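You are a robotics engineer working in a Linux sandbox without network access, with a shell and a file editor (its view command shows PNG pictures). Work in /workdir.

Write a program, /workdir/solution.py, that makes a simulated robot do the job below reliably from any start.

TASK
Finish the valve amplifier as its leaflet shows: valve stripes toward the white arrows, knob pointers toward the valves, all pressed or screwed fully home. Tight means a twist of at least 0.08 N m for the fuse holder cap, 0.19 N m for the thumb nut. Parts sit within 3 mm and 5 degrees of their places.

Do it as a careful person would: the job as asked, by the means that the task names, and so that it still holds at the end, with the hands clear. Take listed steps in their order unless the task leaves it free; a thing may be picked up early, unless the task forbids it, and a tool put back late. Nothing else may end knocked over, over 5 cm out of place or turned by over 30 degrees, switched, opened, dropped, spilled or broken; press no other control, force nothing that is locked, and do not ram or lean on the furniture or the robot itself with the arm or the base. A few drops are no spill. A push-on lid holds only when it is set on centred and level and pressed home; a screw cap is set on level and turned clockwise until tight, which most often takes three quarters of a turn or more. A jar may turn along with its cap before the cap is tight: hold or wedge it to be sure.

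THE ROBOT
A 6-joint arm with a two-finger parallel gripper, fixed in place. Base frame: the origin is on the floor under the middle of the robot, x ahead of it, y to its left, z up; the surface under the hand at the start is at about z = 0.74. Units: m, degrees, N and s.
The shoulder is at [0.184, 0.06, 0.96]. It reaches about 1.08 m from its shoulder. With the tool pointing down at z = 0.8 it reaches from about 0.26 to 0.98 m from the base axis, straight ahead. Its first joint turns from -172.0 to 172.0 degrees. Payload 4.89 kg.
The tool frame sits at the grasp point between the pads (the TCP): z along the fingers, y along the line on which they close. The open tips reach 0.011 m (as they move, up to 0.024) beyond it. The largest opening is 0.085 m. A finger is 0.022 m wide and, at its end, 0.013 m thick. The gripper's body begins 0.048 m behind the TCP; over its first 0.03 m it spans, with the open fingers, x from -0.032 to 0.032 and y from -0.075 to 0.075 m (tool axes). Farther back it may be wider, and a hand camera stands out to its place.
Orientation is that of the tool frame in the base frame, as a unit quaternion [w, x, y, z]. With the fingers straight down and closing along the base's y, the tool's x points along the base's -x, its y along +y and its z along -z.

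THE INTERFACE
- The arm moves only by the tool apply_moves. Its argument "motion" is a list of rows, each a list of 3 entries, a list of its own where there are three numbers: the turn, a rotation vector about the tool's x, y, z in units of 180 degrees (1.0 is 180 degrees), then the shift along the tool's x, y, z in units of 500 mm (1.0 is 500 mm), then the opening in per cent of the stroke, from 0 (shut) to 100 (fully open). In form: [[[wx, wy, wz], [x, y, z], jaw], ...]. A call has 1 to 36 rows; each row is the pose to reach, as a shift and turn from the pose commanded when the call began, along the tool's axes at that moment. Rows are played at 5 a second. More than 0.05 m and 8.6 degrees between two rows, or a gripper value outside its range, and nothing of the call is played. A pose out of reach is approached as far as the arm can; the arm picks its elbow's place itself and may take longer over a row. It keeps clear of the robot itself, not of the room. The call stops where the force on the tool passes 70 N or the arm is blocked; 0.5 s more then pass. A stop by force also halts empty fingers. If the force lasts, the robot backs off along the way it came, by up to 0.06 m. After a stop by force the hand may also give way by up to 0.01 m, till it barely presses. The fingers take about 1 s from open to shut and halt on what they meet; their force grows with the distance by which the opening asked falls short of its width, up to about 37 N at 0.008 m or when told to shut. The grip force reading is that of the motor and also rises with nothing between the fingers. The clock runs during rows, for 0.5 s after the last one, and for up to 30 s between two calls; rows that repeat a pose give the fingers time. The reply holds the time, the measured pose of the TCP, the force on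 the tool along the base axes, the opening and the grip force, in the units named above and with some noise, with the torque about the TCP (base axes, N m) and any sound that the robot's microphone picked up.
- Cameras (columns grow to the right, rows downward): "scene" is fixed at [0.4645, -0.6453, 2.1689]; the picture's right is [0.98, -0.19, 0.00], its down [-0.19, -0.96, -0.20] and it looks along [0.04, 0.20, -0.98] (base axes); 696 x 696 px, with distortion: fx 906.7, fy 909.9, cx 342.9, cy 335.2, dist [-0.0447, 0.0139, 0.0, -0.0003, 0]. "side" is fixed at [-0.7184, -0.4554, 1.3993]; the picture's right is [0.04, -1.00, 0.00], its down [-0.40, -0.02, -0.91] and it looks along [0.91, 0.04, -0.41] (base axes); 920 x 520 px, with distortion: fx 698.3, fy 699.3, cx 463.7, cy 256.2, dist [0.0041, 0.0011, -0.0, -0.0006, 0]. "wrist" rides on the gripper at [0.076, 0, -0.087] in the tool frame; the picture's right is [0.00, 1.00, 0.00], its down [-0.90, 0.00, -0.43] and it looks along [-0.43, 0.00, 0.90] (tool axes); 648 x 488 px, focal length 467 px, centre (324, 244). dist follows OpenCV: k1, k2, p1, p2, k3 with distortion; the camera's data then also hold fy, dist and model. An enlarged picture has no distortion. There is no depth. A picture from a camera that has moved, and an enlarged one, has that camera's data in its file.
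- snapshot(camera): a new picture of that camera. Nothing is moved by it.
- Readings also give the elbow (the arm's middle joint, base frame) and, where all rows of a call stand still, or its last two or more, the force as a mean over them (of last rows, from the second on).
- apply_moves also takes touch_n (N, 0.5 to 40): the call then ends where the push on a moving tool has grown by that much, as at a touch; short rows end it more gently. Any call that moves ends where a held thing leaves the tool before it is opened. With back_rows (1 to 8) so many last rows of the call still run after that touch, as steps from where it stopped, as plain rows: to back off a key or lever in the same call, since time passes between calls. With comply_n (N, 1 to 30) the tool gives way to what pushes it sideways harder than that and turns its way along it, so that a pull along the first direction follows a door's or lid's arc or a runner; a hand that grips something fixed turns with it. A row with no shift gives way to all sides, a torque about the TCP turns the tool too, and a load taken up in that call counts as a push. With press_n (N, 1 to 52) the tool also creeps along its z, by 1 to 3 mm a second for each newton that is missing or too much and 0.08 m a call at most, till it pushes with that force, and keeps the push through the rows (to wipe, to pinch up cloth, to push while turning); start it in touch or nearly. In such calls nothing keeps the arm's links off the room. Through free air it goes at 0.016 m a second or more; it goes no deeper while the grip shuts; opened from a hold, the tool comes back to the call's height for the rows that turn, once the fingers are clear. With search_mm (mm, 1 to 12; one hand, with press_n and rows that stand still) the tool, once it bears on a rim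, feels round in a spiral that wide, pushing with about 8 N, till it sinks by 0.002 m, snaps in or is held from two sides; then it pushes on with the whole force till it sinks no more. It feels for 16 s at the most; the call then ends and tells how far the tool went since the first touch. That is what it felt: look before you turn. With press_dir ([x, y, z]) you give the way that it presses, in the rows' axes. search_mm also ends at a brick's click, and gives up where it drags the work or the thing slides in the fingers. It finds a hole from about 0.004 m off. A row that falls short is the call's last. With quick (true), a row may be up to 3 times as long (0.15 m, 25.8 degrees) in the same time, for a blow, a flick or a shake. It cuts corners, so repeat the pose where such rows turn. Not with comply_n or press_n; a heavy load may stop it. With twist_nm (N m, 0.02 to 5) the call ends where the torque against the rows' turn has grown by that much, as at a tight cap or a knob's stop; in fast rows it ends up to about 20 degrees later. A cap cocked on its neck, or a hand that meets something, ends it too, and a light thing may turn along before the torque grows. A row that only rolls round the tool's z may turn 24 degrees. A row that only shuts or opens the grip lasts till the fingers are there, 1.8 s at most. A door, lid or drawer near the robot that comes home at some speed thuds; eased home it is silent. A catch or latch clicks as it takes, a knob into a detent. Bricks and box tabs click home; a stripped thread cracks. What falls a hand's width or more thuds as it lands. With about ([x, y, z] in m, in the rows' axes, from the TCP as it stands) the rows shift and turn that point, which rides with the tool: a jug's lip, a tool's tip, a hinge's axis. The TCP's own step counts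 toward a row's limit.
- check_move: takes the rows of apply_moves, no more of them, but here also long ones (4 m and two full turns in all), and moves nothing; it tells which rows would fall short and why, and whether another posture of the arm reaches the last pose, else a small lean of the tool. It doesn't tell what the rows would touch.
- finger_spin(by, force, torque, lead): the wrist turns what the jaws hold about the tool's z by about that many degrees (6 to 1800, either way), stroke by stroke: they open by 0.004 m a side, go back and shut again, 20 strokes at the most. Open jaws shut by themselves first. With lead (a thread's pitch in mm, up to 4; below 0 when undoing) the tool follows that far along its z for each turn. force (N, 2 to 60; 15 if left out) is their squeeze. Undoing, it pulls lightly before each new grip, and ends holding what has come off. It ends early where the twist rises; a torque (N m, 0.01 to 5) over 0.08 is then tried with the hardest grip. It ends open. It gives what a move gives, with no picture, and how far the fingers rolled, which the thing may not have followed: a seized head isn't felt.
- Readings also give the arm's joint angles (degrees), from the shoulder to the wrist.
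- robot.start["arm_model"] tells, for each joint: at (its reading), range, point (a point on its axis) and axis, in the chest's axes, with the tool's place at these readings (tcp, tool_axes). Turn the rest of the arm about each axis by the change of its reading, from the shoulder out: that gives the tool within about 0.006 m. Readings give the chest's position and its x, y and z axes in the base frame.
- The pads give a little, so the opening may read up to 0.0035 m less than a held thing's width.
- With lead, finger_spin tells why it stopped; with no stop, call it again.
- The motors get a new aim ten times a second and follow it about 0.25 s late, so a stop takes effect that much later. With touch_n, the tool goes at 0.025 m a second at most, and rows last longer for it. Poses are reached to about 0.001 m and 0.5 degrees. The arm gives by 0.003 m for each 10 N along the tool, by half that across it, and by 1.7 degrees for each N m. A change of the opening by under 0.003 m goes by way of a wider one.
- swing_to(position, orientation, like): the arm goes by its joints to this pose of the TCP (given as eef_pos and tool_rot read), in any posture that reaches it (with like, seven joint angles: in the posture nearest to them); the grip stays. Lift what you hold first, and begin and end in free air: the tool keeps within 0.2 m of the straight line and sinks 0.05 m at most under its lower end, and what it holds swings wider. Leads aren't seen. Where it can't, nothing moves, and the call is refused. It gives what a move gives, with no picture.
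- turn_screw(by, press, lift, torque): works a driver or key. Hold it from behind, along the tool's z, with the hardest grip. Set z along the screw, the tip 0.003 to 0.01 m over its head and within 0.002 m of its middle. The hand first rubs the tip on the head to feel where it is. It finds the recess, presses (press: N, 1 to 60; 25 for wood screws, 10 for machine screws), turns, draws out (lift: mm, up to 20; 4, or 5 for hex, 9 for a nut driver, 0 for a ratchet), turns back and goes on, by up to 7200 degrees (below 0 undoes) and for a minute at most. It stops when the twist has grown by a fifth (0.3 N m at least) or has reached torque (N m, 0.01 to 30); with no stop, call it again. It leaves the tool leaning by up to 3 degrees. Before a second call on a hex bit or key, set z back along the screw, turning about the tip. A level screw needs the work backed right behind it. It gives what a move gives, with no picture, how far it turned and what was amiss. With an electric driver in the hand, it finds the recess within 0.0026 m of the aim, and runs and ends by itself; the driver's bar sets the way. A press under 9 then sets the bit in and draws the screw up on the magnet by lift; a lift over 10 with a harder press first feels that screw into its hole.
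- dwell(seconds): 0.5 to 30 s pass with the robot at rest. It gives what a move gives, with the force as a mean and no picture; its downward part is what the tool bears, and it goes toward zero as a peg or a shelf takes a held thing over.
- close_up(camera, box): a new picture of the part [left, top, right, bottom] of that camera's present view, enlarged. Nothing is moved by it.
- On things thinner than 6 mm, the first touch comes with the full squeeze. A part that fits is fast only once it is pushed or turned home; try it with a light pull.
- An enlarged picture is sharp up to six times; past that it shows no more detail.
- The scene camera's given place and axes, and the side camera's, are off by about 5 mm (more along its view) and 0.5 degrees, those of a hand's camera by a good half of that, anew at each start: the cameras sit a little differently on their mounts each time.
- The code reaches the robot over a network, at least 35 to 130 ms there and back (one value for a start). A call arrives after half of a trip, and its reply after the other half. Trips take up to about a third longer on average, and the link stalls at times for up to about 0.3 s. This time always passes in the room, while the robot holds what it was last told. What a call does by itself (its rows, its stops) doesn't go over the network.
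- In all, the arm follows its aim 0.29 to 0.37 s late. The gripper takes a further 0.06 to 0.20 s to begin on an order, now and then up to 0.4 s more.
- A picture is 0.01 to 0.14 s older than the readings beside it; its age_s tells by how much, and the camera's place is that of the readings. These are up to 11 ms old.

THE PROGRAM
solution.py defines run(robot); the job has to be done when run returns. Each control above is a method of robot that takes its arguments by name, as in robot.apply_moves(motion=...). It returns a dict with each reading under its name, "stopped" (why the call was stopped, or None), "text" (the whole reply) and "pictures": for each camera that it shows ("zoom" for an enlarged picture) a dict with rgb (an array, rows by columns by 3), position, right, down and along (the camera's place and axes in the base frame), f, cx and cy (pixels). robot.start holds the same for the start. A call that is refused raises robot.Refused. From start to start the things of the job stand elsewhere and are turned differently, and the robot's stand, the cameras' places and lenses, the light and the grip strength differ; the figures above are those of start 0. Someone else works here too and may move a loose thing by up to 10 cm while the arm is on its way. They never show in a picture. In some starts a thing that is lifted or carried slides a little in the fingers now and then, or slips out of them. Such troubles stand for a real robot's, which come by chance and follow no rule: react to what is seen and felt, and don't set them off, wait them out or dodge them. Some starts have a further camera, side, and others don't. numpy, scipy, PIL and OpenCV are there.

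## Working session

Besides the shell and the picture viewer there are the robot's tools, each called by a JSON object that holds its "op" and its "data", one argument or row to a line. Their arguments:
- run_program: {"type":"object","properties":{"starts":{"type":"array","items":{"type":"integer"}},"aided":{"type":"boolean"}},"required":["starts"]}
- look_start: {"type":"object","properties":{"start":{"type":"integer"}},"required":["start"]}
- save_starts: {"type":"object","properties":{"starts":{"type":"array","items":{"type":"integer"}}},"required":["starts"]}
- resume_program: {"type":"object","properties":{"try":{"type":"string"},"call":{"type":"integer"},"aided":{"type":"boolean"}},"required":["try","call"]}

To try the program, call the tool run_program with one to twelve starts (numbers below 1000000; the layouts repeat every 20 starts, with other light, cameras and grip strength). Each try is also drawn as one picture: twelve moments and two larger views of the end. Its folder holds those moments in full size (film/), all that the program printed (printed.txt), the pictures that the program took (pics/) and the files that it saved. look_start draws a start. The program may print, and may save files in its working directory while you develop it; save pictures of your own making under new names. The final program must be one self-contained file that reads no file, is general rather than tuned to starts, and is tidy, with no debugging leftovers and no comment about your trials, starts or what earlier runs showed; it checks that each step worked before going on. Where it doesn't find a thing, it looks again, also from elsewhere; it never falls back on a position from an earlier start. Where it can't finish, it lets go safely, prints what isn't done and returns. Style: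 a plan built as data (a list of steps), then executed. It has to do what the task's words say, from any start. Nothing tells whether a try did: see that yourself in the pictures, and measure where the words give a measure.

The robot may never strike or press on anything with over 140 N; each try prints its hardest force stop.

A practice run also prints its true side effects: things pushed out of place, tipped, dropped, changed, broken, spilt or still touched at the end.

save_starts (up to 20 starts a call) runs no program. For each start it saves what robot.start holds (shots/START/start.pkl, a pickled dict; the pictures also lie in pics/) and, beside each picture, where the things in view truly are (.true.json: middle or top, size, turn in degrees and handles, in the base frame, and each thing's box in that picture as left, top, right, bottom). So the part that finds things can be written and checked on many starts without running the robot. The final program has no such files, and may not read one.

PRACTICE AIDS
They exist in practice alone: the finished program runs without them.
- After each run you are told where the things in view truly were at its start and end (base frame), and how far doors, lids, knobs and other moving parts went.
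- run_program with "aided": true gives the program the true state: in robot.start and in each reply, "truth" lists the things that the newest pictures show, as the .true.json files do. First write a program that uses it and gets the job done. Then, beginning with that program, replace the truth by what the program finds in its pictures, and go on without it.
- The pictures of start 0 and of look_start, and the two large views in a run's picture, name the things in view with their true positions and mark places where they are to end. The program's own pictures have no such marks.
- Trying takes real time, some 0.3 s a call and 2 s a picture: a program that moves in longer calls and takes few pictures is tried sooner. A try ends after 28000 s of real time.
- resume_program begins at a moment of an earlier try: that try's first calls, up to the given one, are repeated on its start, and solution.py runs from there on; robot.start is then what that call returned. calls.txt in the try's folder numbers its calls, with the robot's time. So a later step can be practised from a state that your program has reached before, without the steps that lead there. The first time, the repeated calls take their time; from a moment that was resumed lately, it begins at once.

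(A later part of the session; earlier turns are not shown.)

```bash
cd /workdir && cat src/f_bench.py src/h_plan.py
```

```text
# ---------------------------------------------------------------- the bench

SAFE_LEVEL = 245.0
LOOSE_STOCK = {RED_KNOB: 2, BLACK_KNOB: 2, JEWEL: 1, CAP: 1, NUT: 2, CAN: 2}
RACK_STOCK = {SHORT_VALVE: 2, TALL_VALVE: 2, RECTIFIER: 1, FUSE: 1}
# Views as (x, y on the chassis, heading from its back, lean, distance).
CHASSIS_VIEWS = ((0, 0, 0, 0, 320), (-90, 0, 0, 0, 320), (-30, -90, 80, 0, 320), (30, 70, 80, 10, 320),
                 (0, 0, 30, 25, 320), (90, 0, 0, -12, 370), (-20, 70, -90, 0, 320), (20, -90, -90, 15, 320))
LEAFLET_VIEW = (0, 330, 0, -5, 600)
LOOSE_VIEWS = ((270, 40, -90, 5, 520), (290, -40, 0, 0, 450), (290, 150, 0, 0, 450))
MORE_LOOSE_VIEWS = ((250, -110, 70, 15, 380), (250, 210, 70, 15, 380), (380, 40, 70, 15, 420))
RACK_VIEWS = ((-300, 50, 80, 10, 470), (-320, 20, 0, 5, 520), (-300, 50, -80, 10, 520))


class Part:
    """A part: the middle of its base, and the direction of its stripe or pointer if it has one."""

    def __init__(self, kind, base, mark=None):
        self.kind, self.base, self.mark = kind, base, mark


class Bench:
    """What is known of the things on the table, and the looks that keep it up to date.

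    `parts` wait on the table or in the rack, `stock` counts how many of each kind there should be,
    and `fitted` are on the chassis, in its frame.
    """

    def __init__(self, arm):
        self.arm = arm
        self.chassis = self.rack = self.guard = self.leaflet = None
        self.parts, self.fitted, self.vacated = [], [], []
        self.stock = {**LOOSE_STOCK, **RACK_STOCK}
        self.level = SAFE_LEVEL

    @property
    def back(self):
        return self.chassis.yaw + 90.0

    @property
    def table(self):
        return TABLE_GUESS if self.chassis is None else self.chassis.origin[2]

    def go(self, place, heading, lean=0.0, ease=True):
        self.arm.travel(place, heading, lean, self.table + self.level, ease)

    def face(self, target, heading, lean, distance):
        """Turns the hand camera to the target, from a safe height."""
        place = viewpoint(target, heading, lean, distance)
        place[2] = max(place[2], self.table + self.level)
        place = self.arm.within_reach(place, pointing_down(heading, lean))
        roll = self.arm.wrist_turn(place, heading)
        self.go(place, heading + roll - np.clip(roll, -WRIST_LIMIT, WRIST_LIMIT), lean, ease=False)

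    def see(self, target, heading, lean, distance):
        self.face(target, heading, lean, distance)
        return self.arm.look()

    def see_from(self, x, y, turn, lean, distance):
        return self.see(self.chassis.world(x, y), self.back + turn, lean, distance)

    def columns(self, around, radius=12.0):
        """Everything that the hand could meet, except what stands right at a place."""
        columns = [chassis_columns(self.chassis), leaflet_columns(self.leaflet), block(self.rack, *RACK_SPAN, -30, 30, RACK_TOP)]
        columns += [part_columns(part.kind, part.base) for part in self.parts]
        columns += [block(self.chassis, -168, 168, -27, 27, part.base[2] + GUARD_TOP) if part.kind is GUARD
                    else part_columns(part.kind, self.chassis.world(*part.base)) for part in self.fitted]
        if self.guard is not None:
            columns.append(block(self.guard, -168, 168, -27, 27, GUARD_TOP))
        columns = np.vstack(columns)
        return columns[(np.hypot(*(columns[:, :2] - around[:2]).T) > radius) | (columns[:, 2] == 0)]

    def hide_furniture(self, view):
        """Marks the chassis, what is on it and the leaflet as not to be searched."""
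        boxes = [((-182, -91, 0), (182, 103, DECK)), ((-152, 47, DECK), (157, 103, 112))]
        boxes += [((x - 6, y - 6, DECK), (x + 6, y + 6, POST_TOP)) for x, y in POSTS]
        for part in self.fitted:
            half = np.array([168 if part.kind is GUARD else part.kind.radius, part.kind.radius, 0])
            boxes.append((part.base - half, part.base + half + UP * part.kind.height))
        for low, high in boxes:
            cover(view, self.chassis.world(*box_corners(low, high).T))
        if self.leaflet is not None:
            cover(view, self.leaflet.world(*leaflet_points(np.array([-210, 210, 210, -210]), np.array([0, 0, 297, 297])).T))
        return view

    def survey(self):
        self.find_chassis()
        views = [self.see_from(*place) for place in LOOSE_VIEWS + (LEAFLET_VIEW,) + RACK_VIEWS[:1]]
        score, self.leaflet = find_leaflet([self.hide_furniture(view) for view in views], self.chassis)
        NOTE('leaflet', score, self.chassis.local(self.leaflet.origin), wrap(self.leaflet.yaw - self.chassis.yaw))
        self.find_rack(views[-1])
        self.find_guard(views[-1])
        self.find_loose(views[:3])

    def find_chassis(self):
        """Finds the bare chassis and, from its pin holes, the hand camera's true mount."""
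        arm = self.arm
        pictures = [arm.robot.start['pictures'][name] for name in ('scene', 'wrist')]
        for swing in (-35, 70, -35, None):
            for _, guess in sorted((spot_chassis(View(picture)) for picture in pictures), key=lambda found: -found[0]):
                _, chassis = spot_chassis(self.see(guess.world(0, 0, DECK), guess.yaw + 90, 10, 420))
                if self.calibrate(chassis):
                    return
            if swing is not None:
                self.go(arm.pivot + rot_z(swing) @ (arm.aim - arm.pivot), arm.heading + swing, ease=False)
                pictures = [arm.robot.snapshot(camera=name)['pictures'][name] for name in ('scene', 'wrist')]
        raise Trouble('the chassis was not found')

    def calibrate(self, chassis):
        views = []
        for x, y, turn, lean, distance in CHASSIS_VIEWS:
            views.append(self.see(chassis.world(x, y, SOCKET_TOP), chassis.yaw + 90 + turn, lean, distance))
            if len(views) == 1 and len(pin_holes(views[0], chassis, 16)[0]) < 24:
                return False
        for reach in (16, 2):
            chassis, mount, error = adjust(views, [pin_holes(view, chassis, reach) for view in views], chassis)
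        if error > 0.4:
            return False
        self.chassis, self.arm.mount = chassis, mount
        self.arm.learn_bias()
        return True

    def panel_fits(self, view):
        points, onward = (self.chassis.world(*edges.T) for edges in PANEL_EDGES)
        score, shift = edge_fit(view, points, onward, self.chassis.axes.T, 3.0)
        NOTE('panel', score, shift @ self.chassis.axes)
        return score > 0.45 and np.linalg.norm(shift) < 1.0

    def check_chassis(self):
        if not self.panel_fits(self.arm.look()) and not self.panel_fits(self.see_from(0, 60, 0, 10, 480)):
            raise Trouble('the chassis is not where it was')

    def follow_chassis(self):
        """Finds the chassis anew if it has been moved."""
        for turn in (0, 30, -30):
            view = self.see_from(0, 60, turn, 10, 480)
            if self.panel_fits(view):
                return
            _, rough = spot_chassis(view)
            score, chassis = fit_frame(view, Frame(at_height(rough.origin, self.table), rough.yaw), *PANEL_EDGES, reach=8.0)
            NOTE('chassis anew', score, self.chassis.local(chassis.origin), wrap(chassis.yaw - self.chassis.yaw))
            if score > 0.55:
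                self.chassis = chassis
                return
        raise Trouble('the chassis was not found again')

    def find_again(self, kind):
        self.follow_chassis()
        if kind is GUARD:
            self.find_guard()
        elif kind in RACK_STOCK:
            self.find_rack()
        else:
            self.find_loose()

    def missing(self, kinds):
        return [kind for kind in kinds if sum(part.kind is kind for part in self.parts) < self.stock[kind]]

    def find_loose(self, views=None):
        """Finds the parts that stand on the table, with more looks if any is missing."""
        views = views or [self.see_from(*place) for place in LOOSE_VIEWS]
        area = Frame(self.chassis.world(290, 40), self.chassis.yaw)
        for more in ((), MORE_LOOSE_VIEWS):
            views = [self.hide_furniture(view) for view in views + [self.see_from(*place) for place in more]]
            self.parts = [part for part in self.parts if part.kind not in LOOSE_STOCK]
            for kind in self.missing(LOOSE_STOCK):
                found = candidates(views, kind, area, 220, 300)[:self.stock[kind]]
                NOTE(kind.name, [(round(score, 2), self.chassis.local(base)[:2]) for score, base in found])
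                self.parts += [Part(kind, base) for score, base in found if score > 0.5]
            if not self.missing(LOOSE_STOCK):
                return

    def find_rack(self, view=None):
        """Finds the rack and what stands in it, with more looks if anything is missing."""
        for place in RACK_VIEWS:
            score, self.rack = find_rack(view or self.see_from(*place), Frame(self.chassis.world(-270, 40), self.back))
            view = None
            NOTE('rack', score)
            views = [self.see(self.rack.world(-20, 0, 30), self.rack.yaw + turn, -8, 350) for turn in (40, -40)]
            self.parts = [part for part in self.parts if part.kind not in RACK_STOCK]
            shifts = []
            for seat in RACK_SEATS:
                base = self.rack.world(seat, 0, RACK_TOP)
                kind = valve_kind(views, base)
                if kind in self.missing(RACK_STOCK):
                    fits = [pinpoint(seen, kind, base, 7.0) for seen in views]
                    score, found = max(fits, key=lambda fit: fit[0])
                    strength, mark = max(stripe(seen, kind, fit[1]) for seen, fit in zip(views, fits))
                    NOTE(kind.name, np.array([10 * fit[0] for fit in fits]), self.rack.local(found), strength, wrap(mark - self.rack.yaw - 180))
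                    if score > 0.38:
                        self.parts.append(Part(kind, found, mark))
                        shifts.append(found - base)
            if shifts:
                self.rack = Frame(self.rack.origin + np.median(shifts, 0), self.rack.yaw)
            self.parts += [Part(FUSE, self.rack.world(RACK_FUSE, 0, 4.0))] * self.stock[FUSE]
            if not self.missing(RACK_STOCK):
                return

    def find_guard(self, view=None):
        for place in RACK_VIEWS:
            score, guard = find_guard(view or self.see_from(*place), Frame(self.chassis.world(-360, 40), self.back), 200, range(-40, 41, 4))
            view = None
            NOTE('guard', score)
            if score > 0.45:
                self.guard = guard
                return
        self.guard = None


# ---------------------------------------------------------------- the plan

ATTEMPTS = 6
# The leaflet's steps as (action, part, place on the chassis, name of the place).
PLAN = [
    (Fitter.push_on, SHORT_VALVE, SOCKETS[0], 'socket 1'),
    (Fitter.push_on, SHORT_VALVE, SOCKETS[1], 'socket 2'),
    (Fitter.push_on, TALL_VALVE, SOCKETS[2], 'socket 3'),
    (Fitter.push_on, TALL_VALVE, SOCKETS[3], 'socket 4'),
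    (Fitter.push_on, RECTIFIER, SOCKETS[4], 'socket 5'),
    (Fitter.push_on, CAN, SOCKETS[0], 'valve 1'),
    (Fitter.push_on, CAN, SOCKETS[1], 'valve 2'),
    (Fitter.push_on, RED_KNOB, SHAFTS[0], 'shaft 1'),
    (Fitter.push_on, BLACK_KNOB, SHAFTS[1], 'shaft 2'),
    (Fitter.push_on, BLACK_KNOB, SHAFTS[2], 'shaft 3'),
    (Fitter.push_on, RED_KNOB, SHAFTS[3], 'shaft 4'),
    (Fitter.push_on, JEWEL, LAMP, 'the lamp'),
    (Fitter.push_on, FUSE, HOLDER, 'the fuse holder'),
    (Fitter.screw_on, CAP, HOLDER, 'the fuse holder'),
    (Fitter.lay_on, GUARD, (0.0, 0.0), 'the posts'),
    (Fitter.screw_on, NUT, POSTS[0], 'the left post'),
    (Fitter.screw_on, NUT, POSTS[1], 'the right post'),
]


def carry_out(fitter, action, kind, spot):
    """Does one step. After a trouble it clears the hand, looks again and has another go."""
    fitted = len(fitter.bench.fitted)
    for attempt in range(ATTEMPTS):
        NOTE('==', kind.name, attempt)
        try:
            if attempt:
                fitter.recover(kind)
            return action(fitter, kind, spot)
        except Trouble as trouble:
            print('%s: %s' % (kind.name, trouble))
            NOTE('!!', trouble)
            if len(fitter.bench.fitted) > fitted:
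                break
    raise Trouble('the %s could not be fitted' % kind.name)


def run(robot):
    fitter, steps = Fitter(robot), list(PLAN)
    try:
        fitter.bench.survey()
        while steps:
            carry_out(fitter, *steps[0][:3])
            steps.pop(0)
    except (Trouble, robot.Refused) as trouble:
        print('Stopped: %s' % trouble)
    try:
        fitter.clear_hand()
    except (Trouble, robot.Refused) as trouble:
        print('The hand may not be clear: %s' % trouble)
    for _, kind, _, place in steps:
        print('Not done: the %s on %s' % (kind.name, place))
    if not steps:
        print('The amplifier is finished.')
```

```bash
cd /workdir && cat src/g_job.py
```

```text
# ---------------------------------------------------------------- handling the parts

class Grip:
    """How a kind of part is held and sent home.

    tips, width: the finger tips' height over the part's base, and the part's width there.
    seat: the base's height over the table when the part is home, or on the start of its thread.
    lead: how much higher it meets its fitting; below: how far it reaches down from its base.
    give: how far short of home a light touch may leave it once it has found its way in.
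    push: the force in newtons under which it snaps home, if it does.
    mark: the direction that its stripe or pointer has to take, from the chassis' back.
    """

    def __init__(self, tips, width, seat, lead, below=0.0, give=3.5, push=None, mark=None):
        self.width, self.seat, self.lead, self.below = width, seat, lead, below
        self.give, self.push, self.mark = give, push, mark
        self.height = tips + tip_length(width)
        self.opening = min(width + 12.0, STROKE)


class Thread:
    """How far a part sinks until it is tight, the turn per row of a stroke, and the twist in N m that counts as tight."""

    def __init__(self, depth, step, twist):
        self.depth, self.step, self.twist = depth, step, twist


KNOB_GRIP = Grip(9, 24, 65.5, 10.5, give=10.4, push=12, mark=0)
GRIPS = {SHORT_VALVE: Grip(28, 28, 76.5, 13, below=13, give=9.8, push=19, mark=180),
         TALL_VALVE: Grip(46, 32, 76.5, 13, below=13, give=9.8, push=19, mark=180),
         RECTIFIER: Grip(44, 42, 76.5, 13, below=13, give=9.8, push=19, mark=180),
         CAN: Grip(50, 38, 62, 79, give=7.0, push=10), RED_KNOB: KNOB_GRIP, BLACK_KNOB: KNOB_GRIP,
         JEWEL: Grip(6, 20, 62, 12, give=6.0, push=19), FUSE: Grip(19, 6, 65, 16),
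         CAP: Grip(11, 22, 75, 22), NUT: Grip(3, 25.5, 195.5, 8), GUARD: Grip(2.5, 54, 175, 17)}
THREADS = {CAP: Thread(3.1, 4.0, 0.08), NUT: Thread(6.2, 8.0, 0.19)}
PITCH = 1.0
KNOBS = (RED_KNOB, BLACK_KNOB)
VALVES = (SHORT_VALVE, TALL_VALVE, RECTIFIER)
LEAST_ROOM, ENOUGH_ROOM, AMPLE_ROOM = 2.0, 5.0, 9.0
HOVER = 35.0
LIGHT_TOUCH, SEATED_TWIST = 4.0, 0.11
FAINT_EDGES, FAINT_MARK = 0.33, 0.15
MARK_TOLERANCE = 4.0


def focus_height(kind):
    """The height over a part's base at which its telling edges are."""
    return 10.0 if kind in VALVES else kind.height if kind in (CAN, FUSE) else kind.height / 2


def read_mark(view, kind, base, axes=np.eye(3)):
    return pointer(view, base, axes) if kind in KNOBS else stripe(view, kind, base, axes)


class Fitter:
    """Takes parts from the bench and fits them.

    `held` is the part in the hand, in the hand's upright axes; `source` is the place and heading it was taken at.
    `blocked` lists places and headings at which the hand met something unforeseen.
    """

    def __init__(self, robot):
        self.arm = Arm(robot)
        self.bench = Bench(self.arm)
        self.held = self.source = None
        self.blocked = []

    # ------------------------------------------------------------ choosing headings

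    def room(self, kind, base, headings):
        """The room that the hand has at each heading, with a part of this kind at that place."""
        grip = GRIPS[kind]
        tcp, columns = base + UP * grip.height, self.bench.columns(base)
        room = np.array([clearance(columns, tcp, heading, grip.width, grip.opening) if self.arm.allows(tcp, heading) else -99.0
                         for heading in headings])
        for place, heading in self.blocked:
            if apart(place, base) < 10:
                room -= 20.0 * (abs(wrap(np.array(headings) - heading)) < 18)
        return room

    def seat(self, kind, spot):
        return self.bench.chassis.world(*spot, GRIPS[kind].seat)

    def sight(self, kind, base, headings):
        """Whether the hand camera sees a part at that place from just above it, at each heading."""
        columns = self.bench.columns(base)
        return np.array([in_sight(columns, base + UP * (kind.height + HOVER), heading, base + UP * kind.height / 2)
                         for heading in headings])

    def best_heading(self, kind, base):
        headings = self.bench.back + np.arange(-180.0, 180.0, 5.0)
        room = self.room(kind, base, headings)
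        best = np.argmax(np.minimum(room, AMPLE_ROOM) + 3 * self.sight(kind, base, headings) - 0.01 * abs(headings - self.bench.back))
        return room[best], headings[best]

    def way_to_take(self, part, spot):
        """The room that is left, and the heading at which to take a part so that it can also be fitted."""
        kind, grip = part.kind, GRIPS[part.kind]
        if grip.mark is None:
            return self.best_heading(kind, part.base)
        turns = np.arange(-165.0, 180.0, 30.0) if kind in KNOBS else np.arange(-70.0, 71.0, 5.0)
        headings = part.mark - grip.mark + turns
        room = np.minimum(self.room(kind, part.base, headings), self.room(kind, self.seat(kind, spot), self.bench.back + turns))
        if kind in KNOBS:
            best = np.argmax(np.minimum(room, AMPLE_ROOM) + 3 * self.sight(kind, part.base, headings) - 0.01 * abs(turns))
        else:
            best = np.argmax(np.minimum(room, ENOUGH_ROOM) - 0.08 * abs(turns))
        return room[best], headings[best]

    def free_stroke(self, kind, base):
        """The widest clockwise stroke that the hand can sweep at a place: its first heading and its angle."""
        headings = self.bench.back + np.arange(180.0, -181.0, -2.5)
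        runs, count = ndimage.label(self.room(kind, base, headings) > 3.0)
        if not count:
            raise Trouble('there is no room to turn the %s' % kind.name)
        widest = headings[runs == 1 + np.argmax(np.bincount(runs)[1:])]
        return widest[0], widest[0] - widest[-1]

    # ------------------------------------------------------------ taking and putting down

    def inspect(self, part, reach):
        """Looks closely at a part that stands under the hand."""
        kind = part.kind
        view = self.arm.look_at(part.base + UP * focus_height(kind), max(kind.radius, 10) + 12 + reach)
        score, base = pinpoint(view, kind, part.base, reach)
        NOTE('inspect', kind.name, score, base - part.base, part=Part(kind, base))
        if score < FAINT_EDGES:
            raise Trouble('the %s is not where it was seen' % kind.name)
        part.base = base
        if GRIPS[kind].mark is not None:
            strength, mark = read_mark(view, kind, base)
            NOTE('mark', strength, mark, part.mark)
            if strength > 2 * FAINT_MARK:
                part.mark = mark
            elif part.mark is None:
                raise Trouble('the mark on the %s does not show' % kind.name)

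    def take(self, kind, spot):
        arm, bench = self.arm, self.bench
        parts = [part for part in bench.parts if part.kind is kind]
        if not parts:
            raise Trouble('no %s was found' % kind.name)
        part = max(parts, key=lambda p: self.best_heading(kind, p.base)[0]) if kind in LOOSE_STOCK else parts[0]
        arm.jaw = GRIPS[kind].opening
        if kind in LOOSE_STOCK:
            bench.go(at_height(part.base, bench.table + bench.level), self.best_heading(kind, part.base)[1], ease=False)
            self.inspect(part, 6.0)
        elif kind in VALVES:
            heading = max(part.mark + 180 + np.array([35.0, -35.0]), key=lambda h: abs(wrap(h - bench.rack.yaw)))
            bench.go(at_height(part.base, bench.table + 165), heading, ease=False)
            self.inspect(part, 3.0)
        room, heading = self.way_to_take(part, spot)
        NOTE('way', room, wrap(heading - bench.back))
        if room < LEAST_ROOM and kind in KNOBS:
            headings = part.mark + np.arange(15.0, 360.0, 30.0)
            self.grasp(part, headings[np.argmax(self.room(kind, part.base, headings))])
            base = self.roomy_spot()
            part = self.put_down(base, self.best_heading(kind, base)[1])
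            self.inspect(part, 4.0)
            room, heading = self.way_to_take(part, spot)
            NOTE('way', room, wrap(heading - bench.back))
        if room < 0:
            raise Trouble('there is no room to take the %s' % kind.name)
        self.grasp(part, heading)

    def approach(self, place, heading):
        """Goes to a place, straight if the hand is over it already."""
        if apart(self.arm.aim, place) < 5 and abs(wrap(heading - self.arm.heading)) < 5:
            self.arm.move(place, heading, step=10.0)
        else:
            self.bench.go(place, heading)

    def close_on(self, kind, base, heading):
        """Lowers the open fingers round a part and shuts them."""
        arm, grip = self.arm, GRIPS[kind]
        tcp = base + UP * grip.height
        arm.settle(at_height(tcp, arm.aim[2]), heading)
        if arm.feel(tcp, 6.0) > 3.0:
            self.blocked.append((base, heading))
            raise Trouble('the fingers met something beside the %s' % kind.name)
        arm.settle(tcp, heading)
        arm.set_jaw(0.0, rows=2)
        if not -4.0 < arm.width - grip.width < 3.0:
            raise Trouble('the fingers missed the %s' % kind.name)

    def hold(self, part):
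        """Notes that the fingers have shut on a part."""
        axes, grip = self.arm.upright, GRIPS[part.kind]
        mark = None if part.mark is None else part.mark - bearing(axes[:, 0])
        self.held = Part(part.kind, (part.base - self.arm.place) @ axes * [1, 0, 1], mark)
        self.bench.level = max(SAFE_LEVEL, POST_TOP + 20 + grip.height + grip.below)

    def grasp(self, part, heading):
        arm, bench, kind, grip = self.arm, self.bench, part.kind, GRIPS[part.kind]
        arm.jaw = grip.opening
        bench.go(part.base + UP * (kind.height + HOVER), heading)
        self.inspect(part, 3.0)
        self.close_on(kind, part.base, heading)
        self.hold(part)
        self.source = (part.base, heading)
        bench.parts.remove(part)
        bench.stock[kind] -= 1
        if kind in LOOSE_STOCK:
            bench.vacated.append(part.base)
        self.measure_hold(kind, (3.0, 0.0), (0.0, 0.0))
        arm.move(arm.aim + UP * (grip.below + 20), step=6.0, ease=False)

    def measure_hold(self, kind, reach, doubt):
        """Finds from a picture how the part sits in the fingers: across them, along them and, if that matters, turned."""
        arm, held, axes = self.arm, self.held, self.arm.upright
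        base = arm.place + axes @ held.base
        view = arm.look_at(base + UP * focus_height(kind), max(kind.radius, 10) + 14 + 0.4 * reach[1])
        score, shift = edge_fit(view, *contour(view, kind, base, axes), axes.T[[0, 2]], reach, doubt)
        if held.mark is not None:
            score, further = edge_fit(view, *contour(view, kind, base + shift, axes), axes.T, 1.5)
            shift = shift + further
        NOTE('hold', kind.name, score, held.base, shift @ axes, part=Part(kind, base + shift))
        if score < FAINT_EDGES:
            raise Trouble('the %s does not sit straight in the fingers' % kind.name)
        held.base = held.base + shift @ axes
        if held.mark is not None:
            strength, mark = read_mark(view, kind, base + shift, axes)
            NOTE('mark', strength, wrap(mark), wrap(held.mark))
            if strength > FAINT_MARK and abs(wrap(mark - held.mark)) < 40:
                held.mark = mark

    def holding(self):
        arm = self.arm
        return self.held is not None and not arm.slipped and arm.width > max(GRIPS[self.held.kind].width - 8.0, 1.5)

    def follow_slide(self):
        """Finds how far the held part has slid on the way."""
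        kind = self.held.kind
        if not self.holding():
            raise Trouble('the %s slipped out of the fingers' % kind.name)
        if kind is GUARD:
            self.measure_guard()
        else:
            self.measure_hold(BARE_FUSE if kind is FUSE else kind, (4.0, min(kind.height, 22.0)), (0.03, 0.008))

    def tcp_for(self, base, heading):
        return base - rot_z(heading) @ self.held.base

    def lower(self, home, give):
        """Lowers the held part until it is within `give` of the tool's place `home`, feeling for the way in."""
        arm = self.arm
        arm.heard = ''
        for _ in range(2):
            left = arm.feel(home, LIGHT_TOUCH, 2.0 if self.held.kind is CAN else 1.0, beyond=4.0)
            NOTE('lowered', self.held.kind.name, left, arm.heard)
            if left < give or 'snap' in arm.heard:
                return home
            arm.search(8.0)
            NOTE('searched', arm.place - home, arm.heard)
            home = at_height(arm.place, home[2])
            if arm.place[2] - home[2] < give or 'snap' in arm.heard:
                return home
        raise Trouble('the %s did not go in' % self.held.kind.name)

    def let_go(self):
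        """Opens the fingers and lifts them off the part."""
        arm, kind = self.arm, self.held.kind
        clear = kind.height + self.held.base[2] + tip_length(GRIPS[kind].width) + 12
        self.held, self.bench.level = None, SAFE_LEVEL
        arm.set_jaw(GRIPS[kind].opening, rows=2)
        arm.move(arm.aim + UP * clear, step=10.0)

    def roomy_spot(self):
        """The roomiest spot among and between the places where parts have stood."""
        bench = self.bench
        known = np.array([part.base for part in bench.parts if part.kind in LOOSE_STOCK] + bench.vacated)
        spots = ((known[:, None] + known) / 2).reshape(-1, 3)
        columns = bench.columns(np.zeros(3))
        gaps = np.linalg.norm(spots[:, None, :2] - columns[:, :2], axis=2) - columns[:, 2] - 0.7 * (columns[:, 3] - bench.table).clip(0, 100)
        return spots[np.argmax(gaps.min(1))]

    def put_down(self, base, heading):
        """Stands the held part on the table or in its seat of the rack."""
        arm, bench, held = self.arm, self.bench, self.held
        bench.go(self.tcp_for(base, heading) + UP * 40, heading)
        if held.kind in RACK_STOCK:
            self.lower(self.tcp_for(base, heading), 7.0)
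        else:
            arm.feel(self.tcp_for(base, heading), LIGHT_TOUCH, step=2.0, beyond=12.0)
        self.let_go()
        part = Part(held.kind, base, None if held.mark is None else held.mark + heading)
        if held.kind is GUARD:
            bench.guard = Frame(base, part.mark)
        else:
            bench.parts.append(part)
            bench.stock[held.kind] += 1
        return part

    # ------------------------------------------------------------ fitting

    def fit_heading(self, spot):
        kind, grip = self.held.kind, GRIPS[self.held.kind]
        if kind is GUARD:
            headings = self.bench.chassis.yaw - self.held.mark + np.array([0.0, 180.0])
            return min(headings, key=lambda h: abs(self.arm.wrist_turn(self.seat(kind, spot), h)))
        if kind in THREADS:
            return self.free_stroke(kind, self.seat(kind, spot) - UP * THREADS[kind].depth)[0]
        if grip.mark is None:
            return self.best_heading(kind, self.seat(kind, spot))[1]
        return self.bench.back + grip.mark - self.held.mark

    def set_on(self, spot):
        """Carries the held part to its fitting and lowers it into it. Gives the tool's place with the part home."""
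        arm, bench, kind, grip = self.arm, self.bench, self.held.kind, GRIPS[self.held.kind]
        seat, heading = self.seat(kind, spot), self.fit_heading(spot)
        if kind is not GUARD:
            bench.go(at_height(seat, bench.table + bench.level), bench.back if kind is NUT else heading, ease=False)
            bench.check_chassis()
        bench.go(self.tcp_for(seat, heading) + UP * (grip.lead + 24), heading)
        self.follow_slide()
        heading = self.fit_heading(spot)
        home = self.tcp_for(seat, heading)
        NOTE('room', self.room(kind, seat, [heading]), wrap(heading - bench.back))
        arm.move(home + UP * (grip.lead + 4), heading, step=4.0)
        arm.settle(home + UP * (grip.lead + 4), heading)
        return self.lower(home, grip.give)

    def leave(self, base):
        """Leaves the held part on the chassis."""
        self.bench.fitted.append(Part(self.held.kind, self.bench.chassis.local(base)))
        self.let_go()

    def examine(self, kind, base):
        """How far a part stands above the place where it should be, and by how much its mark is off."""
        arm, bench, grip = self.arm, self.bench, GRIPS[kind]
        if kind in VALVES:
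            bench.face(base, bench.back, -12, 320)
        view = arm.look_at(base + UP * focus_height(kind), max(kind.radius, 10) + 18)
        reach, doubt = ((2.5, 3.0), (0.0, 0.0)) if kind is FUSE else ((2.5 if grip.push else 1.0, 14.0), (0.0, 0.005))
        score, shift = edge_fit(view, *contour(view, kind, base, np.eye(3)), np.array([arm.upright[:, 1], UP]), reach, doubt)
        strength, mark = (0.0, 0.0) if grip.mark is None else read_mark(view, kind, base + shift)
        NOTE('gap', kind.name, score, shift, strength, None if grip.mark is None else wrap(mark - bench.back - grip.mark), part=Part(kind, base + shift))
        if score < FAINT_EDGES:
            return np.inf, 0.0
        return shift[2], wrap(mark - bench.back - grip.mark) if strength > FAINT_MARK else 0.0

    def press(self, kind, base, heading):
        """Presses on a part's top with the shut fingers."""
        arm = self.arm
        top = base + UP * (kind.height + tip_length(0.0))
        self.approach(top + UP * 25, heading)
        arm.set_jaw(0.0)
        arm.feel(top, GRIPS[kind].push + 8, 1.0, beyond=12.0)
        arm.move(top + UP * 20, step=5.0)
        arm.set_jaw(GRIPS[kind].opening)

    def take_off(self, base, heading):
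        """Takes the part that was fitted last back into the hand."""
        arm, part = self.arm, self.bench.fitted[-1]
        kind, grip = part.kind, GRIPS[part.kind]
        arm.jaw = grip.opening
        self.approach(base + UP * (kind.height + HOVER), heading)
        self.close_on(kind, base, heading)
        self.bench.fitted.pop()
        self.hold(Part(kind, base, None if grip.mark is None else self.bench.back + grip.mark))
        NOTE('pull', arm.feel(arm.aim + UP * (grip.lead + 10), 30.0, 1.0, way=UP), arm.heard)
        self.follow_slide()

    def push_on(self, kind, spot):
        arm, grip, seat = self.arm, GRIPS[kind], self.seat(kind, spot)
        self.take(kind, spot)
        home = self.set_on(spot)
        heading = arm.heading
        if grip.push is not None and 'snap' not in arm.heard:
            arm.feel(home, grip.push, 1.0, beyond=0.33 * grip.push + 5)
            NOTE('pushed', kind.name, arm.place - home, arm.heard)
        arm.move(at_height(home, arm.place[2]), ease=False)
        self.leave(seat)
        gap, twist = self.examine(kind, seat)
        for _ in range(2):
            if grip.push is not None and 'snap' not in arm.heard and gap < np.inf:
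                self.press(kind, seat, heading)
                gap, twist = self.examine(kind, seat)
        home = 'snap' in arm.heard or gap < (1.5 if grip.push else 4.0)
        if not home or abs(twist) > MARK_TOLERANCE or FORCE(kind):
            self.take_off(seat, heading)
            raise Trouble('the %s did not sit right' % kind.name)

    def regrip(self, kind, place, heading):
        arm = self.arm
        arm.set_jaw(GRIPS[kind].width + 8)
        arm.move(place, heading, ease=False)
        arm.settle(place, heading)
        arm.set_jaw(0.0)
        if abs(arm.width - GRIPS[kind].width) > 3.0:
            raise Trouble('the %s is not on its thread' % kind.name)

    def tighten(self, thread, sweep):
        """Turns on in small steps and stops under load. Tells whether the wrist felt the twist that counts as tight."""
        twists = []
        while len(twists) < min(sweep, 100.0) / 2.0 and max(twists, default=0.0) < thread.twist + 0.07:
            self.arm.turn(2.0, 2.0)
            twists.append(self.arm.twist)
        NOTE('tighten', (100 * np.array(twists)).astype(int))
        return twists[-1] >= thread.twist + 0.07 or np.mean(sorted(twists)[-5:]) > thread.twist + 0.03

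    def screw_on(self, kind, spot):
        arm, bench, grip, thread = self.arm, self.bench, GRIPS[kind], THREADS[kind]
        tight = self.seat(kind, spot) - UP * thread.depth
        self.take(kind, spot)
        first, sweep = self.free_stroke(kind, tight)
        NOTE('stroke', wrap(first - bench.back), sweep)
        self.set_on(spot)
        self.held.base = -UP * grip.height
        turned, seated = 0.0, False
        while True:
            roll = arm.roll
            if seated and self.tighten(thread, sweep):
                break
            left = max(thread.depth - PITCH * turned / 360, 0.0)
            seated = not seated and not arm.turn(sweep, thread.step, min(PITCH * sweep / 360, left), twist_nm=SEATED_TWIST)
            turned += arm.roll - roll
            if turned > 360 * (thread.depth / PITCH + 3):
                raise Trouble('the %s does not get tight' % kind.name)
            self.regrip(kind, tight + UP * (grip.height + max(thread.depth - PITCH * turned / 360, 0.0)), first)
        NOTE('seated', kind.name, turned, arm.heard)
        self.leave(tight)
        if self.examine(kind, tight)[0] > 2.0 and turned < 300 * thread.depth / PITCH:
            raise Trouble('the %s is tight but not home' % kind.name)

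    def measure_guard(self):
        hand = Frame(self.arm.place, bearing(self.arm.upright[:, 0]))
        score, guard = fit_frame(self.arm.look(), Frame(hand.world(*self.held.base), hand.yaw + self.held.mark), *GUARD_EDGES, reach=4.0)
        NOTE('hold guard', score, hand.local(guard.origin), wrap(guard.yaw - hand.yaw))
        if score < 0.45:
            raise Trouble('the guard does not sit straight in the fingers')
        self.held = Part(GUARD, hand.local(guard.origin), wrap(guard.yaw - hand.yaw))

    def take_guard(self):
        arm, bench, grip = self.arm, self.bench, GRIPS[GUARD]
        if bench.guard is None:
            raise Trouble('the guard was not found')
        middle = bench.guard.origin
        across = min(bench.guard.yaw + np.array([90.0, -90.0]), key=lambda h: abs(arm.wrist_turn(middle, h)))
        _, guard = find_guard(bench.see(middle + UP * GUARD_TOP, across, 5, 400), bench.guard, 120, range(-40, 41, 4))
        guard = Frame(guard.origin, min((guard.yaw, guard.yaw + 180), key=lambda h: abs(arm.wrist_turn(middle, h))))
        arm.jaw = grip.opening
        bench.go(guard.world(0, 0, grip.height + 40), guard.yaw)
        score, guard = fit_frame(arm.look(), guard, *GUARD_EDGES)
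        NOTE('guard', score)
        if score < 0.5:
            raise Trouble('the guard is not where it was seen')
        self.close_on(GUARD, guard.origin, guard.yaw)
        self.hold(Part(GUARD, guard.origin, guard.yaw))
        self.source, bench.guard = (guard.origin, guard.yaw), None
        arm.move(arm.aim + UP * 30, step=5.0, ease=False)

    def lay_on(self, kind, spot):
        bench, seat = self.bench, Frame(self.seat(kind, spot), self.bench.chassis.yaw)
        bench.check_chassis()
        self.take_guard()
        self.set_on(spot)
        heading = self.arm.heading
        self.leave(seat.origin)
        score, guard = fit_frame(bench.see(seat.origin, bench.back, 15, 330), seat, *GUARD_EDGES)
        NOTE('guard on', score, seat.local(guard.origin), wrap(guard.yaw - seat.yaw))
        if score < 0.45 or apart(guard.origin, seat.origin) > 2.5:
            raise Trouble('the guard does not lie on its posts')

    # ------------------------------------------------------------ after a trouble

    def clear_hand(self):
        """Puts back what the hand holds, lifts the hand clear and opens it."""
        arm, bench = self.arm, self.bench
        arm.resume()
        if self.holding():
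            arm.move(arm.aim + UP * 30, step=5.0)
            self.put_down(*self.source)
        else:
            self.held, bench.level = None, SAFE_LEVEL
            arm.set_jaw(min(max(arm.width + 8.0, arm.jaw), STROKE))
        clear = at_height(arm.aim, max(arm.aim[2], bench.table + bench.level + 30))
        bench.go(arm.within_reach(clear, pointing_down(arm.heading)), arm.heading, ease=False)
        arm.set_jaw(STROKE)

    def recover(self, kind):
        self.clear_hand()
        self.bench.find_again(kind)
```

```bash
cd /workdir && cat dev/dbg.py dev/x_plain.py dev/x_gdrop.py dev/x_drop.py dev/ed.py dev/common.py dev/show.py dev/drops.py; ls runs; ls runs/022_start7 runs/021_start4; df -h . | tail -1
```

```text
import pickle, time, inspect as _inspect, traceback
np.set_printoptions(precision=1, suppress=True, linewidth=200)
_log = open('log.txt', 'w')
_meta = open('meta.pks', 'wb')
_G = {'n': 0, 'truth': None, 'bench': None}
def LOG(*a): print(*a, file=_log, flush=True)
def _fmt(v): return '%.2f' % v if isinstance(v, (float, np.floating)) else v
def _who(depth=2): return '<'.join(f.function for f in _inspect.stack(0)[depth:depth + 4] if f.function not in ('run', '<module>', '<listcomp>', '<lambda>', 'play', '_read', '_look'))
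def NOTE(*a, part=None):
    extra = []
    if part is not None and _G['truth']:
        near = [t for t in _G['truth'] if 'chassis' not in t['name'] and np.hypot(*(np.array(t['centre'][:2]) * 1000 - part.base[:2])) < 15 and t['name'].split()[-1] == part.kind.name.split()[-1]]
        for t in near[:1]:
            extra = ['| truth', np.array(t['centre'][:2]) * 1000 - _G['arm'].bias[:2] - part.base[:2], 'top %.1f' % (1000 * t['foot_top_z'][1] - part.base[2] - part.kind.height), 'yaw', t['yaw'], 'tilt', t['tilt']]
    LOG('  *', *[_fmt(v) for v in a], *extra)
_SKIP = ('clock','eef_pos','tool_rot','contact_force','wrist_torque','gripper_width','grip_force','joint angles','elbow','chest position','chest axes','mean force',"joints allow a turn about the tool's z of",'truth')
def SAY(a, tag):
    r = a.reply; extra = [l[:130] for l in r['text'].split('\n') if l.split(':')[0] not in _SKIP]
    b = _G['bench']; ch = b.chassis if b is not None else None
    p = ch.local(a.place) if ch is not None else a.place
    LOG(tag, 't', r['clock'], p, 'h %.1f' % wrap(bearing(a.axes[:, 1]) - 90 - (ch.yaw + 90 if ch is not None else 0)), 'F', a.force, 'Tz', r['wrist_torque'][2], 'w %.1f' % a.width, r['grip_force'], extra or '')
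_read0, _look0, _bench0 = Arm.read, Arm.look, Bench.__init__
def _read(self, reply):
    new = reply is not getattr(self, 'reply', None)
    _read0(self, reply); _G['arm'] = self
    if new and not _G.get('quiet'): SAY(self, _who())
class _Spy:
    def __init__(self, robot): self._r = robot
    def __getattr__(self, name):
        f = getattr(self._r, name)
        if name not in ('snapshot', 'close_up'): return f
        def g(**kw):
            r = f(**kw); _G['truth'] = r.get('truth'); return r
        return g
def _look(self, box=None):
    if not isinstance(self.robot, _Spy): self.robot = _Spy(self.robot)
    view = _look0(self, box); tag = _who()
    p = {k: v for k, v in view.picture.items() if k != 'rgb'}
    b = _G['bench']; ch = b.chassis
    pickle.dump(dict(p, png=cv2.imencode('.png', view.rgb)[1], tag=tag, tool=self.place.copy(), axes=self.axes.copy(), mount=self.mount.copy(), bias=self.bias.copy(), width=self.width, clock=self.reply['clock'], truth=_G['truth'], chassis=None if ch is None else (ch.origin, ch.yaw)), _meta); _meta.flush()
    LOG('  # picture', _G['n'], tag); _G['n'] += 1
    return view
def _bench(self, arm): _bench0(self, arm); _G['bench'] = self
Arm.read, Arm.look, Bench.__init__ = _read, _look, _bench

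def FORCE(kind): return False
_run = run
def run(robot):
    try: _run(robot)
    except Exception as e: LOG(traceback.format_exc()); print('failed', repr(e))

def FORCE(kind): return False
def let_fall(f, kind, spot, share):
    arm, bench = f.arm, f.bench
    seat, heading = f.seat(kind, spot), f.fit_heading(spot)
    level = bench.table + bench.level
    stops = arm.climb(arm.aim, arm.heading, 0.0, level) + [(at_height(seat, level), heading, 0.0)]
    poses = arm.route(stops, ease=False)
    k = int(share * len(poses))
    poses = poses + poses[-1:] * 3
    rows = [[list(Rotation.from_matrix(arm.aim_axes.T @ axes).as_rotvec() / np.pi), list(arm.aim_axes.T @ (place - arm.aim) / 500.0),
             0.0 if j < k else min(100.0, 100 * (GRIPS[kind].width + 10) / STROKE)] for j, (place, axes) in enumerate(poses[:k + 4])]
    arm.read(arm.robot.apply_moves(motion=rows)); arm.resume(); arm.jaw = STROKE
    f.held, bench.level = None, SAFE_LEVEL
    arm.heard = ''
    arm.read(arm.robot.dwell(seconds=2.0))
    LOG('DROP', kind.name, 'at', bench.chassis.local(poses[k][0]), k, len(poses) - 3)
    return bench.chassis.local(poses[k][0]).round()
def run(robot):
    rng = np.random.default_rng(int(1e4 * abs(robot.start['eef_pos'][0] + robot.start['eef_pos'][1])) + 1)
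    f = Fitter(robot); arm, bench = f.arm, f.bench; bench.survey()
    for action, kind, spot, _ in PLAN[:14]: carry_out(f, action, kind, spot)
    f.take_guard(); home = f.source
    for n in range(8):
        at = let_fall(f, GUARD, (0, 0), 0.3 + 0.7 * rng.random() if n > 2 else 0.25 + 0.4 * rng.random())
        f.clear_hand()
        t = None
        for v in RACK_VIEWS + ((0, 60, 0, 10, 480), (-200, -40, 0, 20, 560), (-200, 120, 0, 20, 560)):
            bench.see_from(*v)
            t = ([t for t in _G['truth'] if 'guard' in t['name']] + [t])[0]
        if t is None: print(at, 'gone'); return
        c = 1000 * np.array(t['centre'])
        print(at, '->', bench.chassis.local(c).round(), 'tilt', t['tilt'], 'yaw', round(wrap(t['yaw'] - bench.chassis.yaw)))
        if t['tilt'] > 45 or c[2] < 700 or bench.chassis.local(c)[0] > -190: return
        h = min((t['yaw'], t['yaw'] + 180), key=lambda h: abs(arm.wrist_turn(c, h)))
        arm.jaw = STROKE
        tcp = c + UP * (GRIPS[GUARD].height - 8)
        try:
            bench.go(tcp + UP * 60, h); left = arm.feel(tcp, 6.0); arm.set_jaw(0.0, rows=3)
            print('   left %.1f width %.1f' % (left, arm.width))
            f.hold(Part(GUARD, arm.place - UP * GRIPS[GUARD].height, h))
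            arm.move(arm.aim + UP * 60, step=8.0)
            bench.go(home[0] + UP * 110, home[1]); arm.feel(home[0] + UP * GRIPS[GUARD].height, 6.0); f.let_go()
            bench.guard = Frame(*home); f.take_guard()
        except Trouble as e:
            print('failed', e); return

def FORCE(kind): return False
def drop(f, kind, spot, rng):
    arm, bench = f.arm, f.bench
    f.take_guard() if kind is GUARD else f.take(kind, spot)
    seat, heading = f.seat(kind, spot), f.fit_heading(spot)
    level = bench.table + bench.level
    stops = arm.climb(arm.aim, arm.heading, 0.0, level) + [(at_height(seat, level), heading, 0.0)]
    poses = arm.route(stops, ease=False)
    k = int(rng.integers(0, len(poses)))
    poses = poses + poses[-1:] * 3
    rows = [[list(Rotation.from_matrix(arm.aim_axes.T @ axes).as_rotvec() / np.pi), list(arm.aim_axes.T @ (place - arm.aim) / 500.0),
             0.0 if j < k else min(100.0, 100 * (GRIPS[kind].width + 10) / STROKE)] for j, (place, axes) in enumerate(poses[:k + 4])]
    arm.read(arm.robot.apply_moves(motion=rows)); arm.resume(); arm.jaw = STROKE
    f.held, bench.level = None, SAFE_LEVEL
    arm.heard = ''
    arm.read(arm.robot.dwell(seconds=3.0))
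    LOG('DROP', kind.name, 'at', bench.chassis.local(poses[k][0]), k, len(poses) - 3)
    bench.go(arm.within_reach(at_height(arm.aim, bench.table + 300), pointing_down(arm.heading)), arm.heading)
    T = {}
    for v in ((0, 60, 0, 10, 480), (290, 40, 0, 5, 520), (-300, 50, 0, 5, 520), (0, -60, 0, 22, 480), (0, 130, 0, 20, 450)):
        bench.see_from(*v)
        for t in _G['truth']: T[(t['name'], tuple(np.round(t['centre'], 2)))] = t
    for t in arm.robot.snapshot(camera='scene')['truth']: T[(t['name'], tuple(np.round(t['centre'], 2)))] = t
    for key, t in T.items():
        p = bench.chassis.local(np.array(t['centre']) * 1000)
        if not any(n == t['name'] and np.linalg.norm(p - q) < 6 for n, q in KNOWN):
            if t['name'].split()[-1] == kind.name.split()[-1] and not any(part.kind.name.split()[-1] == t['name'].split()[-1] and apart(part.base, p) < 3 and t['tilt'] < 5 for part in bench.fitted):
                if not any(apart(bench.chassis.local(part.base), p) < 4 and t['tilt'] < 3 for part in bench.parts):
                    print('%s from %s -> %s %s tilt %d yaw %d' % (kind.name, bench.chassis.local(poses[k][0]).round(), t['name'][:9], p.round(), t['tilt'], wrap(t['yaw'] - bench.chassis.yaw)))
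            KNOWN.append((t['name'], p))
    print('.', kind.name, bench.chassis.local(poses[k][0]).round())
KNOWN = []
def run(robot):
    rng = np.random.default_rng(int(1e4 * abs(robot.start['eef_pos'][0] + robot.start['eef_pos'][1])) + 1)
    f = Fitter(robot); f.bench.survey()
    for action, kind, spot, _ in PLAN:
        try:
            if kind in (GUARD, NUT, CAP, FUSE) or rng.random() < 0.5: drop(f, kind, spot, rng)
            else: action(f, kind, spot)
        except Exception as e:
            LOG(traceback.format_exc()); print('failed', kind.name, repr(e)[:80])
            try: f.clear_hand()
            except Exception: pass
class Ed:
    def __init__(self,p): self.p='/workdir/src/'+p; self.s=open(self.p).read()
    def rep(self,a,b):
        assert self.s.count(a)==1,(self.s.count(a),a); self.s=self.s.replace(a,b); self.save()
    def between(self,a,b,new):
        i=self.s.index(a); j=self.s.index(b,i) if b else len(self.s); self.s=self.s[:i]+new+self.s[j:]; self.save()
    def save(self): open(self.p,'w').write(self.s)
import os,sys,glob,pickle,json,time; sys.path.insert(0,'/workdir/dev')
from show import load
from mont import mont
for _f in sorted(glob.glob('/workdir/src/[a-e]*.py')): exec(compile(open(_f).read(),_f,'exec'))
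np.set_printoptions(precision=1,suppress=True,linewidth=200)
def data(d):
    M=load(d); last=M[-1]
    for m in M: m['view']=View(m,last['mount'] if m['tag']!='scene' else np.zeros(6))
    for m in M:
        if m['tag']!='scene': cover_fingers(m['view'],m['tool'],m['axes'],m['width'])
    return M,Frame(*last['chassis']),last.get('truth')
SET=['012_start%d'%s for s in (2,5,7,9,12,13,16,18)]
import sys,pickle,glob,os,cv2,numpy as np
sys.path.insert(0,os.path.dirname(__file__))
from mont import mont
def load(d):
    if os.path.isdir('/workdir/runs/'+d): d='/workdir/runs/'+d
    if not os.path.isdir(d): d=sorted(glob.glob('/workdir/runs/'+d+'*'))[-1]
    M=[]
    with open(d+'/meta.pks','rb') as f:
        while True:
            try: m=pickle.load(f)
            except Exception: break
            m['rgb']=cv2.imdecode(m.pop('png'),1); M.append(m)
    return M
if __name__=='__main__':
    M=load(sys.argv[1]); pats=sys.argv[4:]
    I=[i for i,m in enumerate(M) if not pats or str(i) in pats or any(p in m['tag'] for p in pats if not p.isdigit())]
    mont([M[i]['rgb'][...,::-1] for i in I],int(sys.argv[2]),'/tmp/a.png',float(sys.argv[3]),['%d %s'%(i,M[i]['tag']) for i in I])
import re,sys
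def drops(run):
    out=[]; L=open('/workdir/runs/%s/log.txt'%run).read().split('\n')
    for i,l in enumerate(L):
        if l.startswith('DROP'):
            pics=[int(m.group(1)) for m in (re.match(r'  # picture (\d+)',x) for x in L[i:i+16]) if m][:5]
            out.append((l[5:l.index(' at ')],pics))
    return out
002_start3
003_start3
004_start3
005_start3
006_start3
007_start3
008_start3
009_start3
010_start3
011_start0
011_start1
011_start2
011_start4
012_start12
012_start13
012_start16
012_start18
012_start2
012_start5
012_start7
012_start9
013_start12
013_start3
013_start5
013_start7
014_start3
014_start9
015_start0
015_start1
015_start10
015_start2
015_start4
015_start6
015_start8
015_start9
016_start0
016_start1
016_start10
016_start4
017_start0
017_start23
017_start25
017_start27
017_start31
017_start32
017_start34
017_start35
017_start37
017_start39
018_start37
019_start0
019_start1
019_start2
019_start25
019_start27
019_start37
019_start4
019_start6
020_start40
020_start43
020_start45
020_start47
020_start48
020_start49
020_start50
020_start51
020_start52
020_start53
020_start56
020_start58
021_start0
021_start1
021_start2
021_start3
021_start4
021_start5
022_start10
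022_start11
022_start13
022_start14
022_start7
022_start8
runs/021_start4:
calls.txt
film.png
log.txt
printed.txt
solution.py

runs/022_start7:
calls.txt
film.png
log.txt
meta.pks
printed.txt
solution.py
/dev/vda        252G  2.3G   79G   3% /
```

View /workdir/start0/pics/000_scene.png

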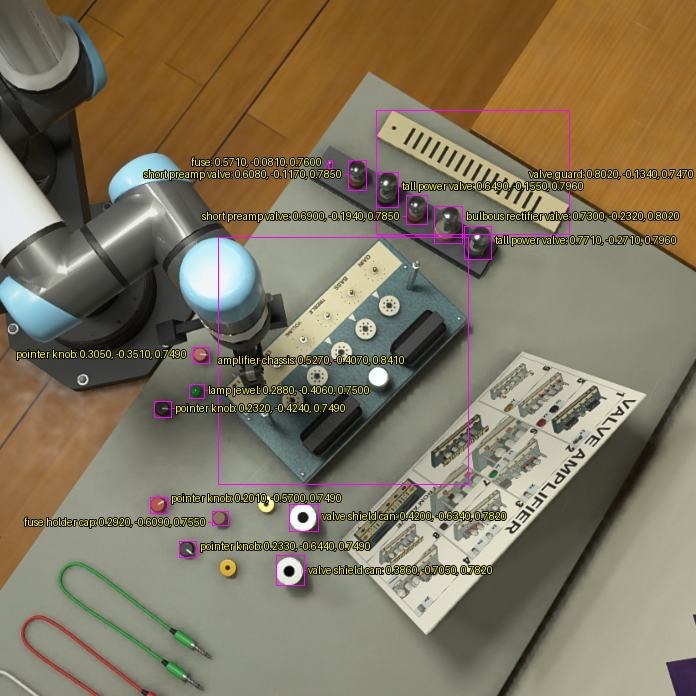

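```bash
cd /workdir && grep -n -B2 "out of reach" runs/02[0-2]*/log.txt | cut -c1-330 | head -60; ls shots | head -30; ls shots/0 shots/0/pics
```

```text
runs/021_start4/log.txt-74-travel<go<face t 116.7 [  0.6 -47.2 371. ] h 0.3 F [-0.2  0.   0.5] Tz 0.01 w 85.2 0.1 
runs/021_start4/log.txt-75-  # picture 22 see<see_from<drop
runs/021_start4/log.txt:76:travel<go<face t 118.9 [ -0.3 125.6 342.4] h 0.3 F [-1.   0.   0.8] Tz 0.0 w 85.2 0.0 ['out of reach, approached as far as the arm can: row 5 (row 5: joint 3 at its end (1 is at the shoulder); short by 0.004 m and 0.0 ']
--
runs/021_start4/log.txt-96-  File "solution.py", line 815, in travel
runs/021_start4/log.txt-97-    raise Trouble('the arm was stopped on its way: ' + self.stopped)
runs/021_start4/log.txt:98:<run_path>.Trouble: the arm was stopped on its way: out of reach, approached as far as the arm can: row 5 (row 5: joint 3 at its end (1 is at the shoulder); short by 0.004 m and 0.0 degrees)
--
runs/021_start4/log.txt-646-travel<go<face t 865.7 [  1.3 -51.2 373. ] h 0.1 F [-0.1 -0.5  0. ] Tz 0.01 w 85.3 0.1 
runs/021_start4/log.txt-647-  # picture 132 see<see_from<drop
runs/021_start4/log.txt:648:travel<go<face t 867.7 [  2.8 126.4 342. ] h 0.2 F [ 0.8 -1.4  0. ] Tz 0.0 w 85.3 0.2 ['out of reach, approached as far as the arm can: row 5 (row 5: joint 3 at its end (1 is at the shoulder); short by 0.004 m and 0.0 ']
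--
runs/021_start4/log.txt-668-  File "solution.py", line 815, in travel
runs/021_start4/log.txt-669-    raise Trouble('the arm was stopped on its way: ' + self.stopped)
runs/021_start4/log.txt:670:<run_path>.Trouble: the arm was stopped on its way: out of reach, approached as far as the arm can: row 5 (row 5: joint 3 at its end (1 is at the shoulder); short by 0.004 m and 0.0 degrees)
--
runs/022_start11/log.txt-905-travel<go<face t 1246.6 [-200.5  -51.8  452.3] h -0.0 F [-0.5 -0.6 -0.3] Tz 0.0 w 85.2 0.2 
runs/022_start11/log.txt-906-  # picture 127 see<see_from
runs/022_start11/log.txt:907:travel<go<face t 1248.1 [-184.5   33.4  450.6] h -0.1 F [-0.3  0.4 -0.2] Tz -0.01 w 85.2 0.0 ['out of reach, approached as far as the arm can: row 3 (row 3: joint 3 at its end (1 is at the shoulder); short by 0.026 m and 0.0 ']
--
runs/022_start13/log.txt-801-travel<go<face t 1134.0 [-199.2  -50.7  453.8] h -0.1 F [ 0.2  0.5 -0.5] Tz 0.02 w 85.5 0.1 
runs/022_start13/log.txt-802-  # picture 111 see<see_from
runs/022_start13/log.txt:803:travel<go<face t 1135.7 [-177.4   47.6  451.2] h -0.1 F [ 0.1 -0.1 -0.1] Tz 0.02 w 85.5 0.1 ['out of reach, approached as far as the arm can: row 3 (row 3: joint 3 at its end (1 is at the shoulder); short by 0.028 m and 0.0 ']
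--
runs/022_start14/log.txt-785-travel<go<face t 1019.4 [-197.7  -51.3  450.3] h -0.1 F [-0.6 -0.1 -1.1] Tz 0.04 w 84.7 0.0 
runs/022_start14/log.txt-786-  # picture 116 see<see_from
runs/022_start14/log.txt:787:travel<go<face t 1020.9 [-188.8   64.7  449.1] h -0.1 F [0.  0.1 0.5] Tz -0.01 w 84.7 0.1 ['out of reach, approached as far as the arm can: row 3 (row 3: joint 3 at its end (1 is at the shoulder); short by 0.016 m and 0.0 ']
0
1
10
11
12
13
14
15
16
17
18
19
2
3
4
5
6
7
8
9
shots/0:
pics
start.pkl

shots/0/pics:
000_scene.json
000_scene.png
000_scene.true.json
000_side.json
000_side.png
000_side.true.json
000_wrist.json
000_wrist.png
000_wrist.true.json
```

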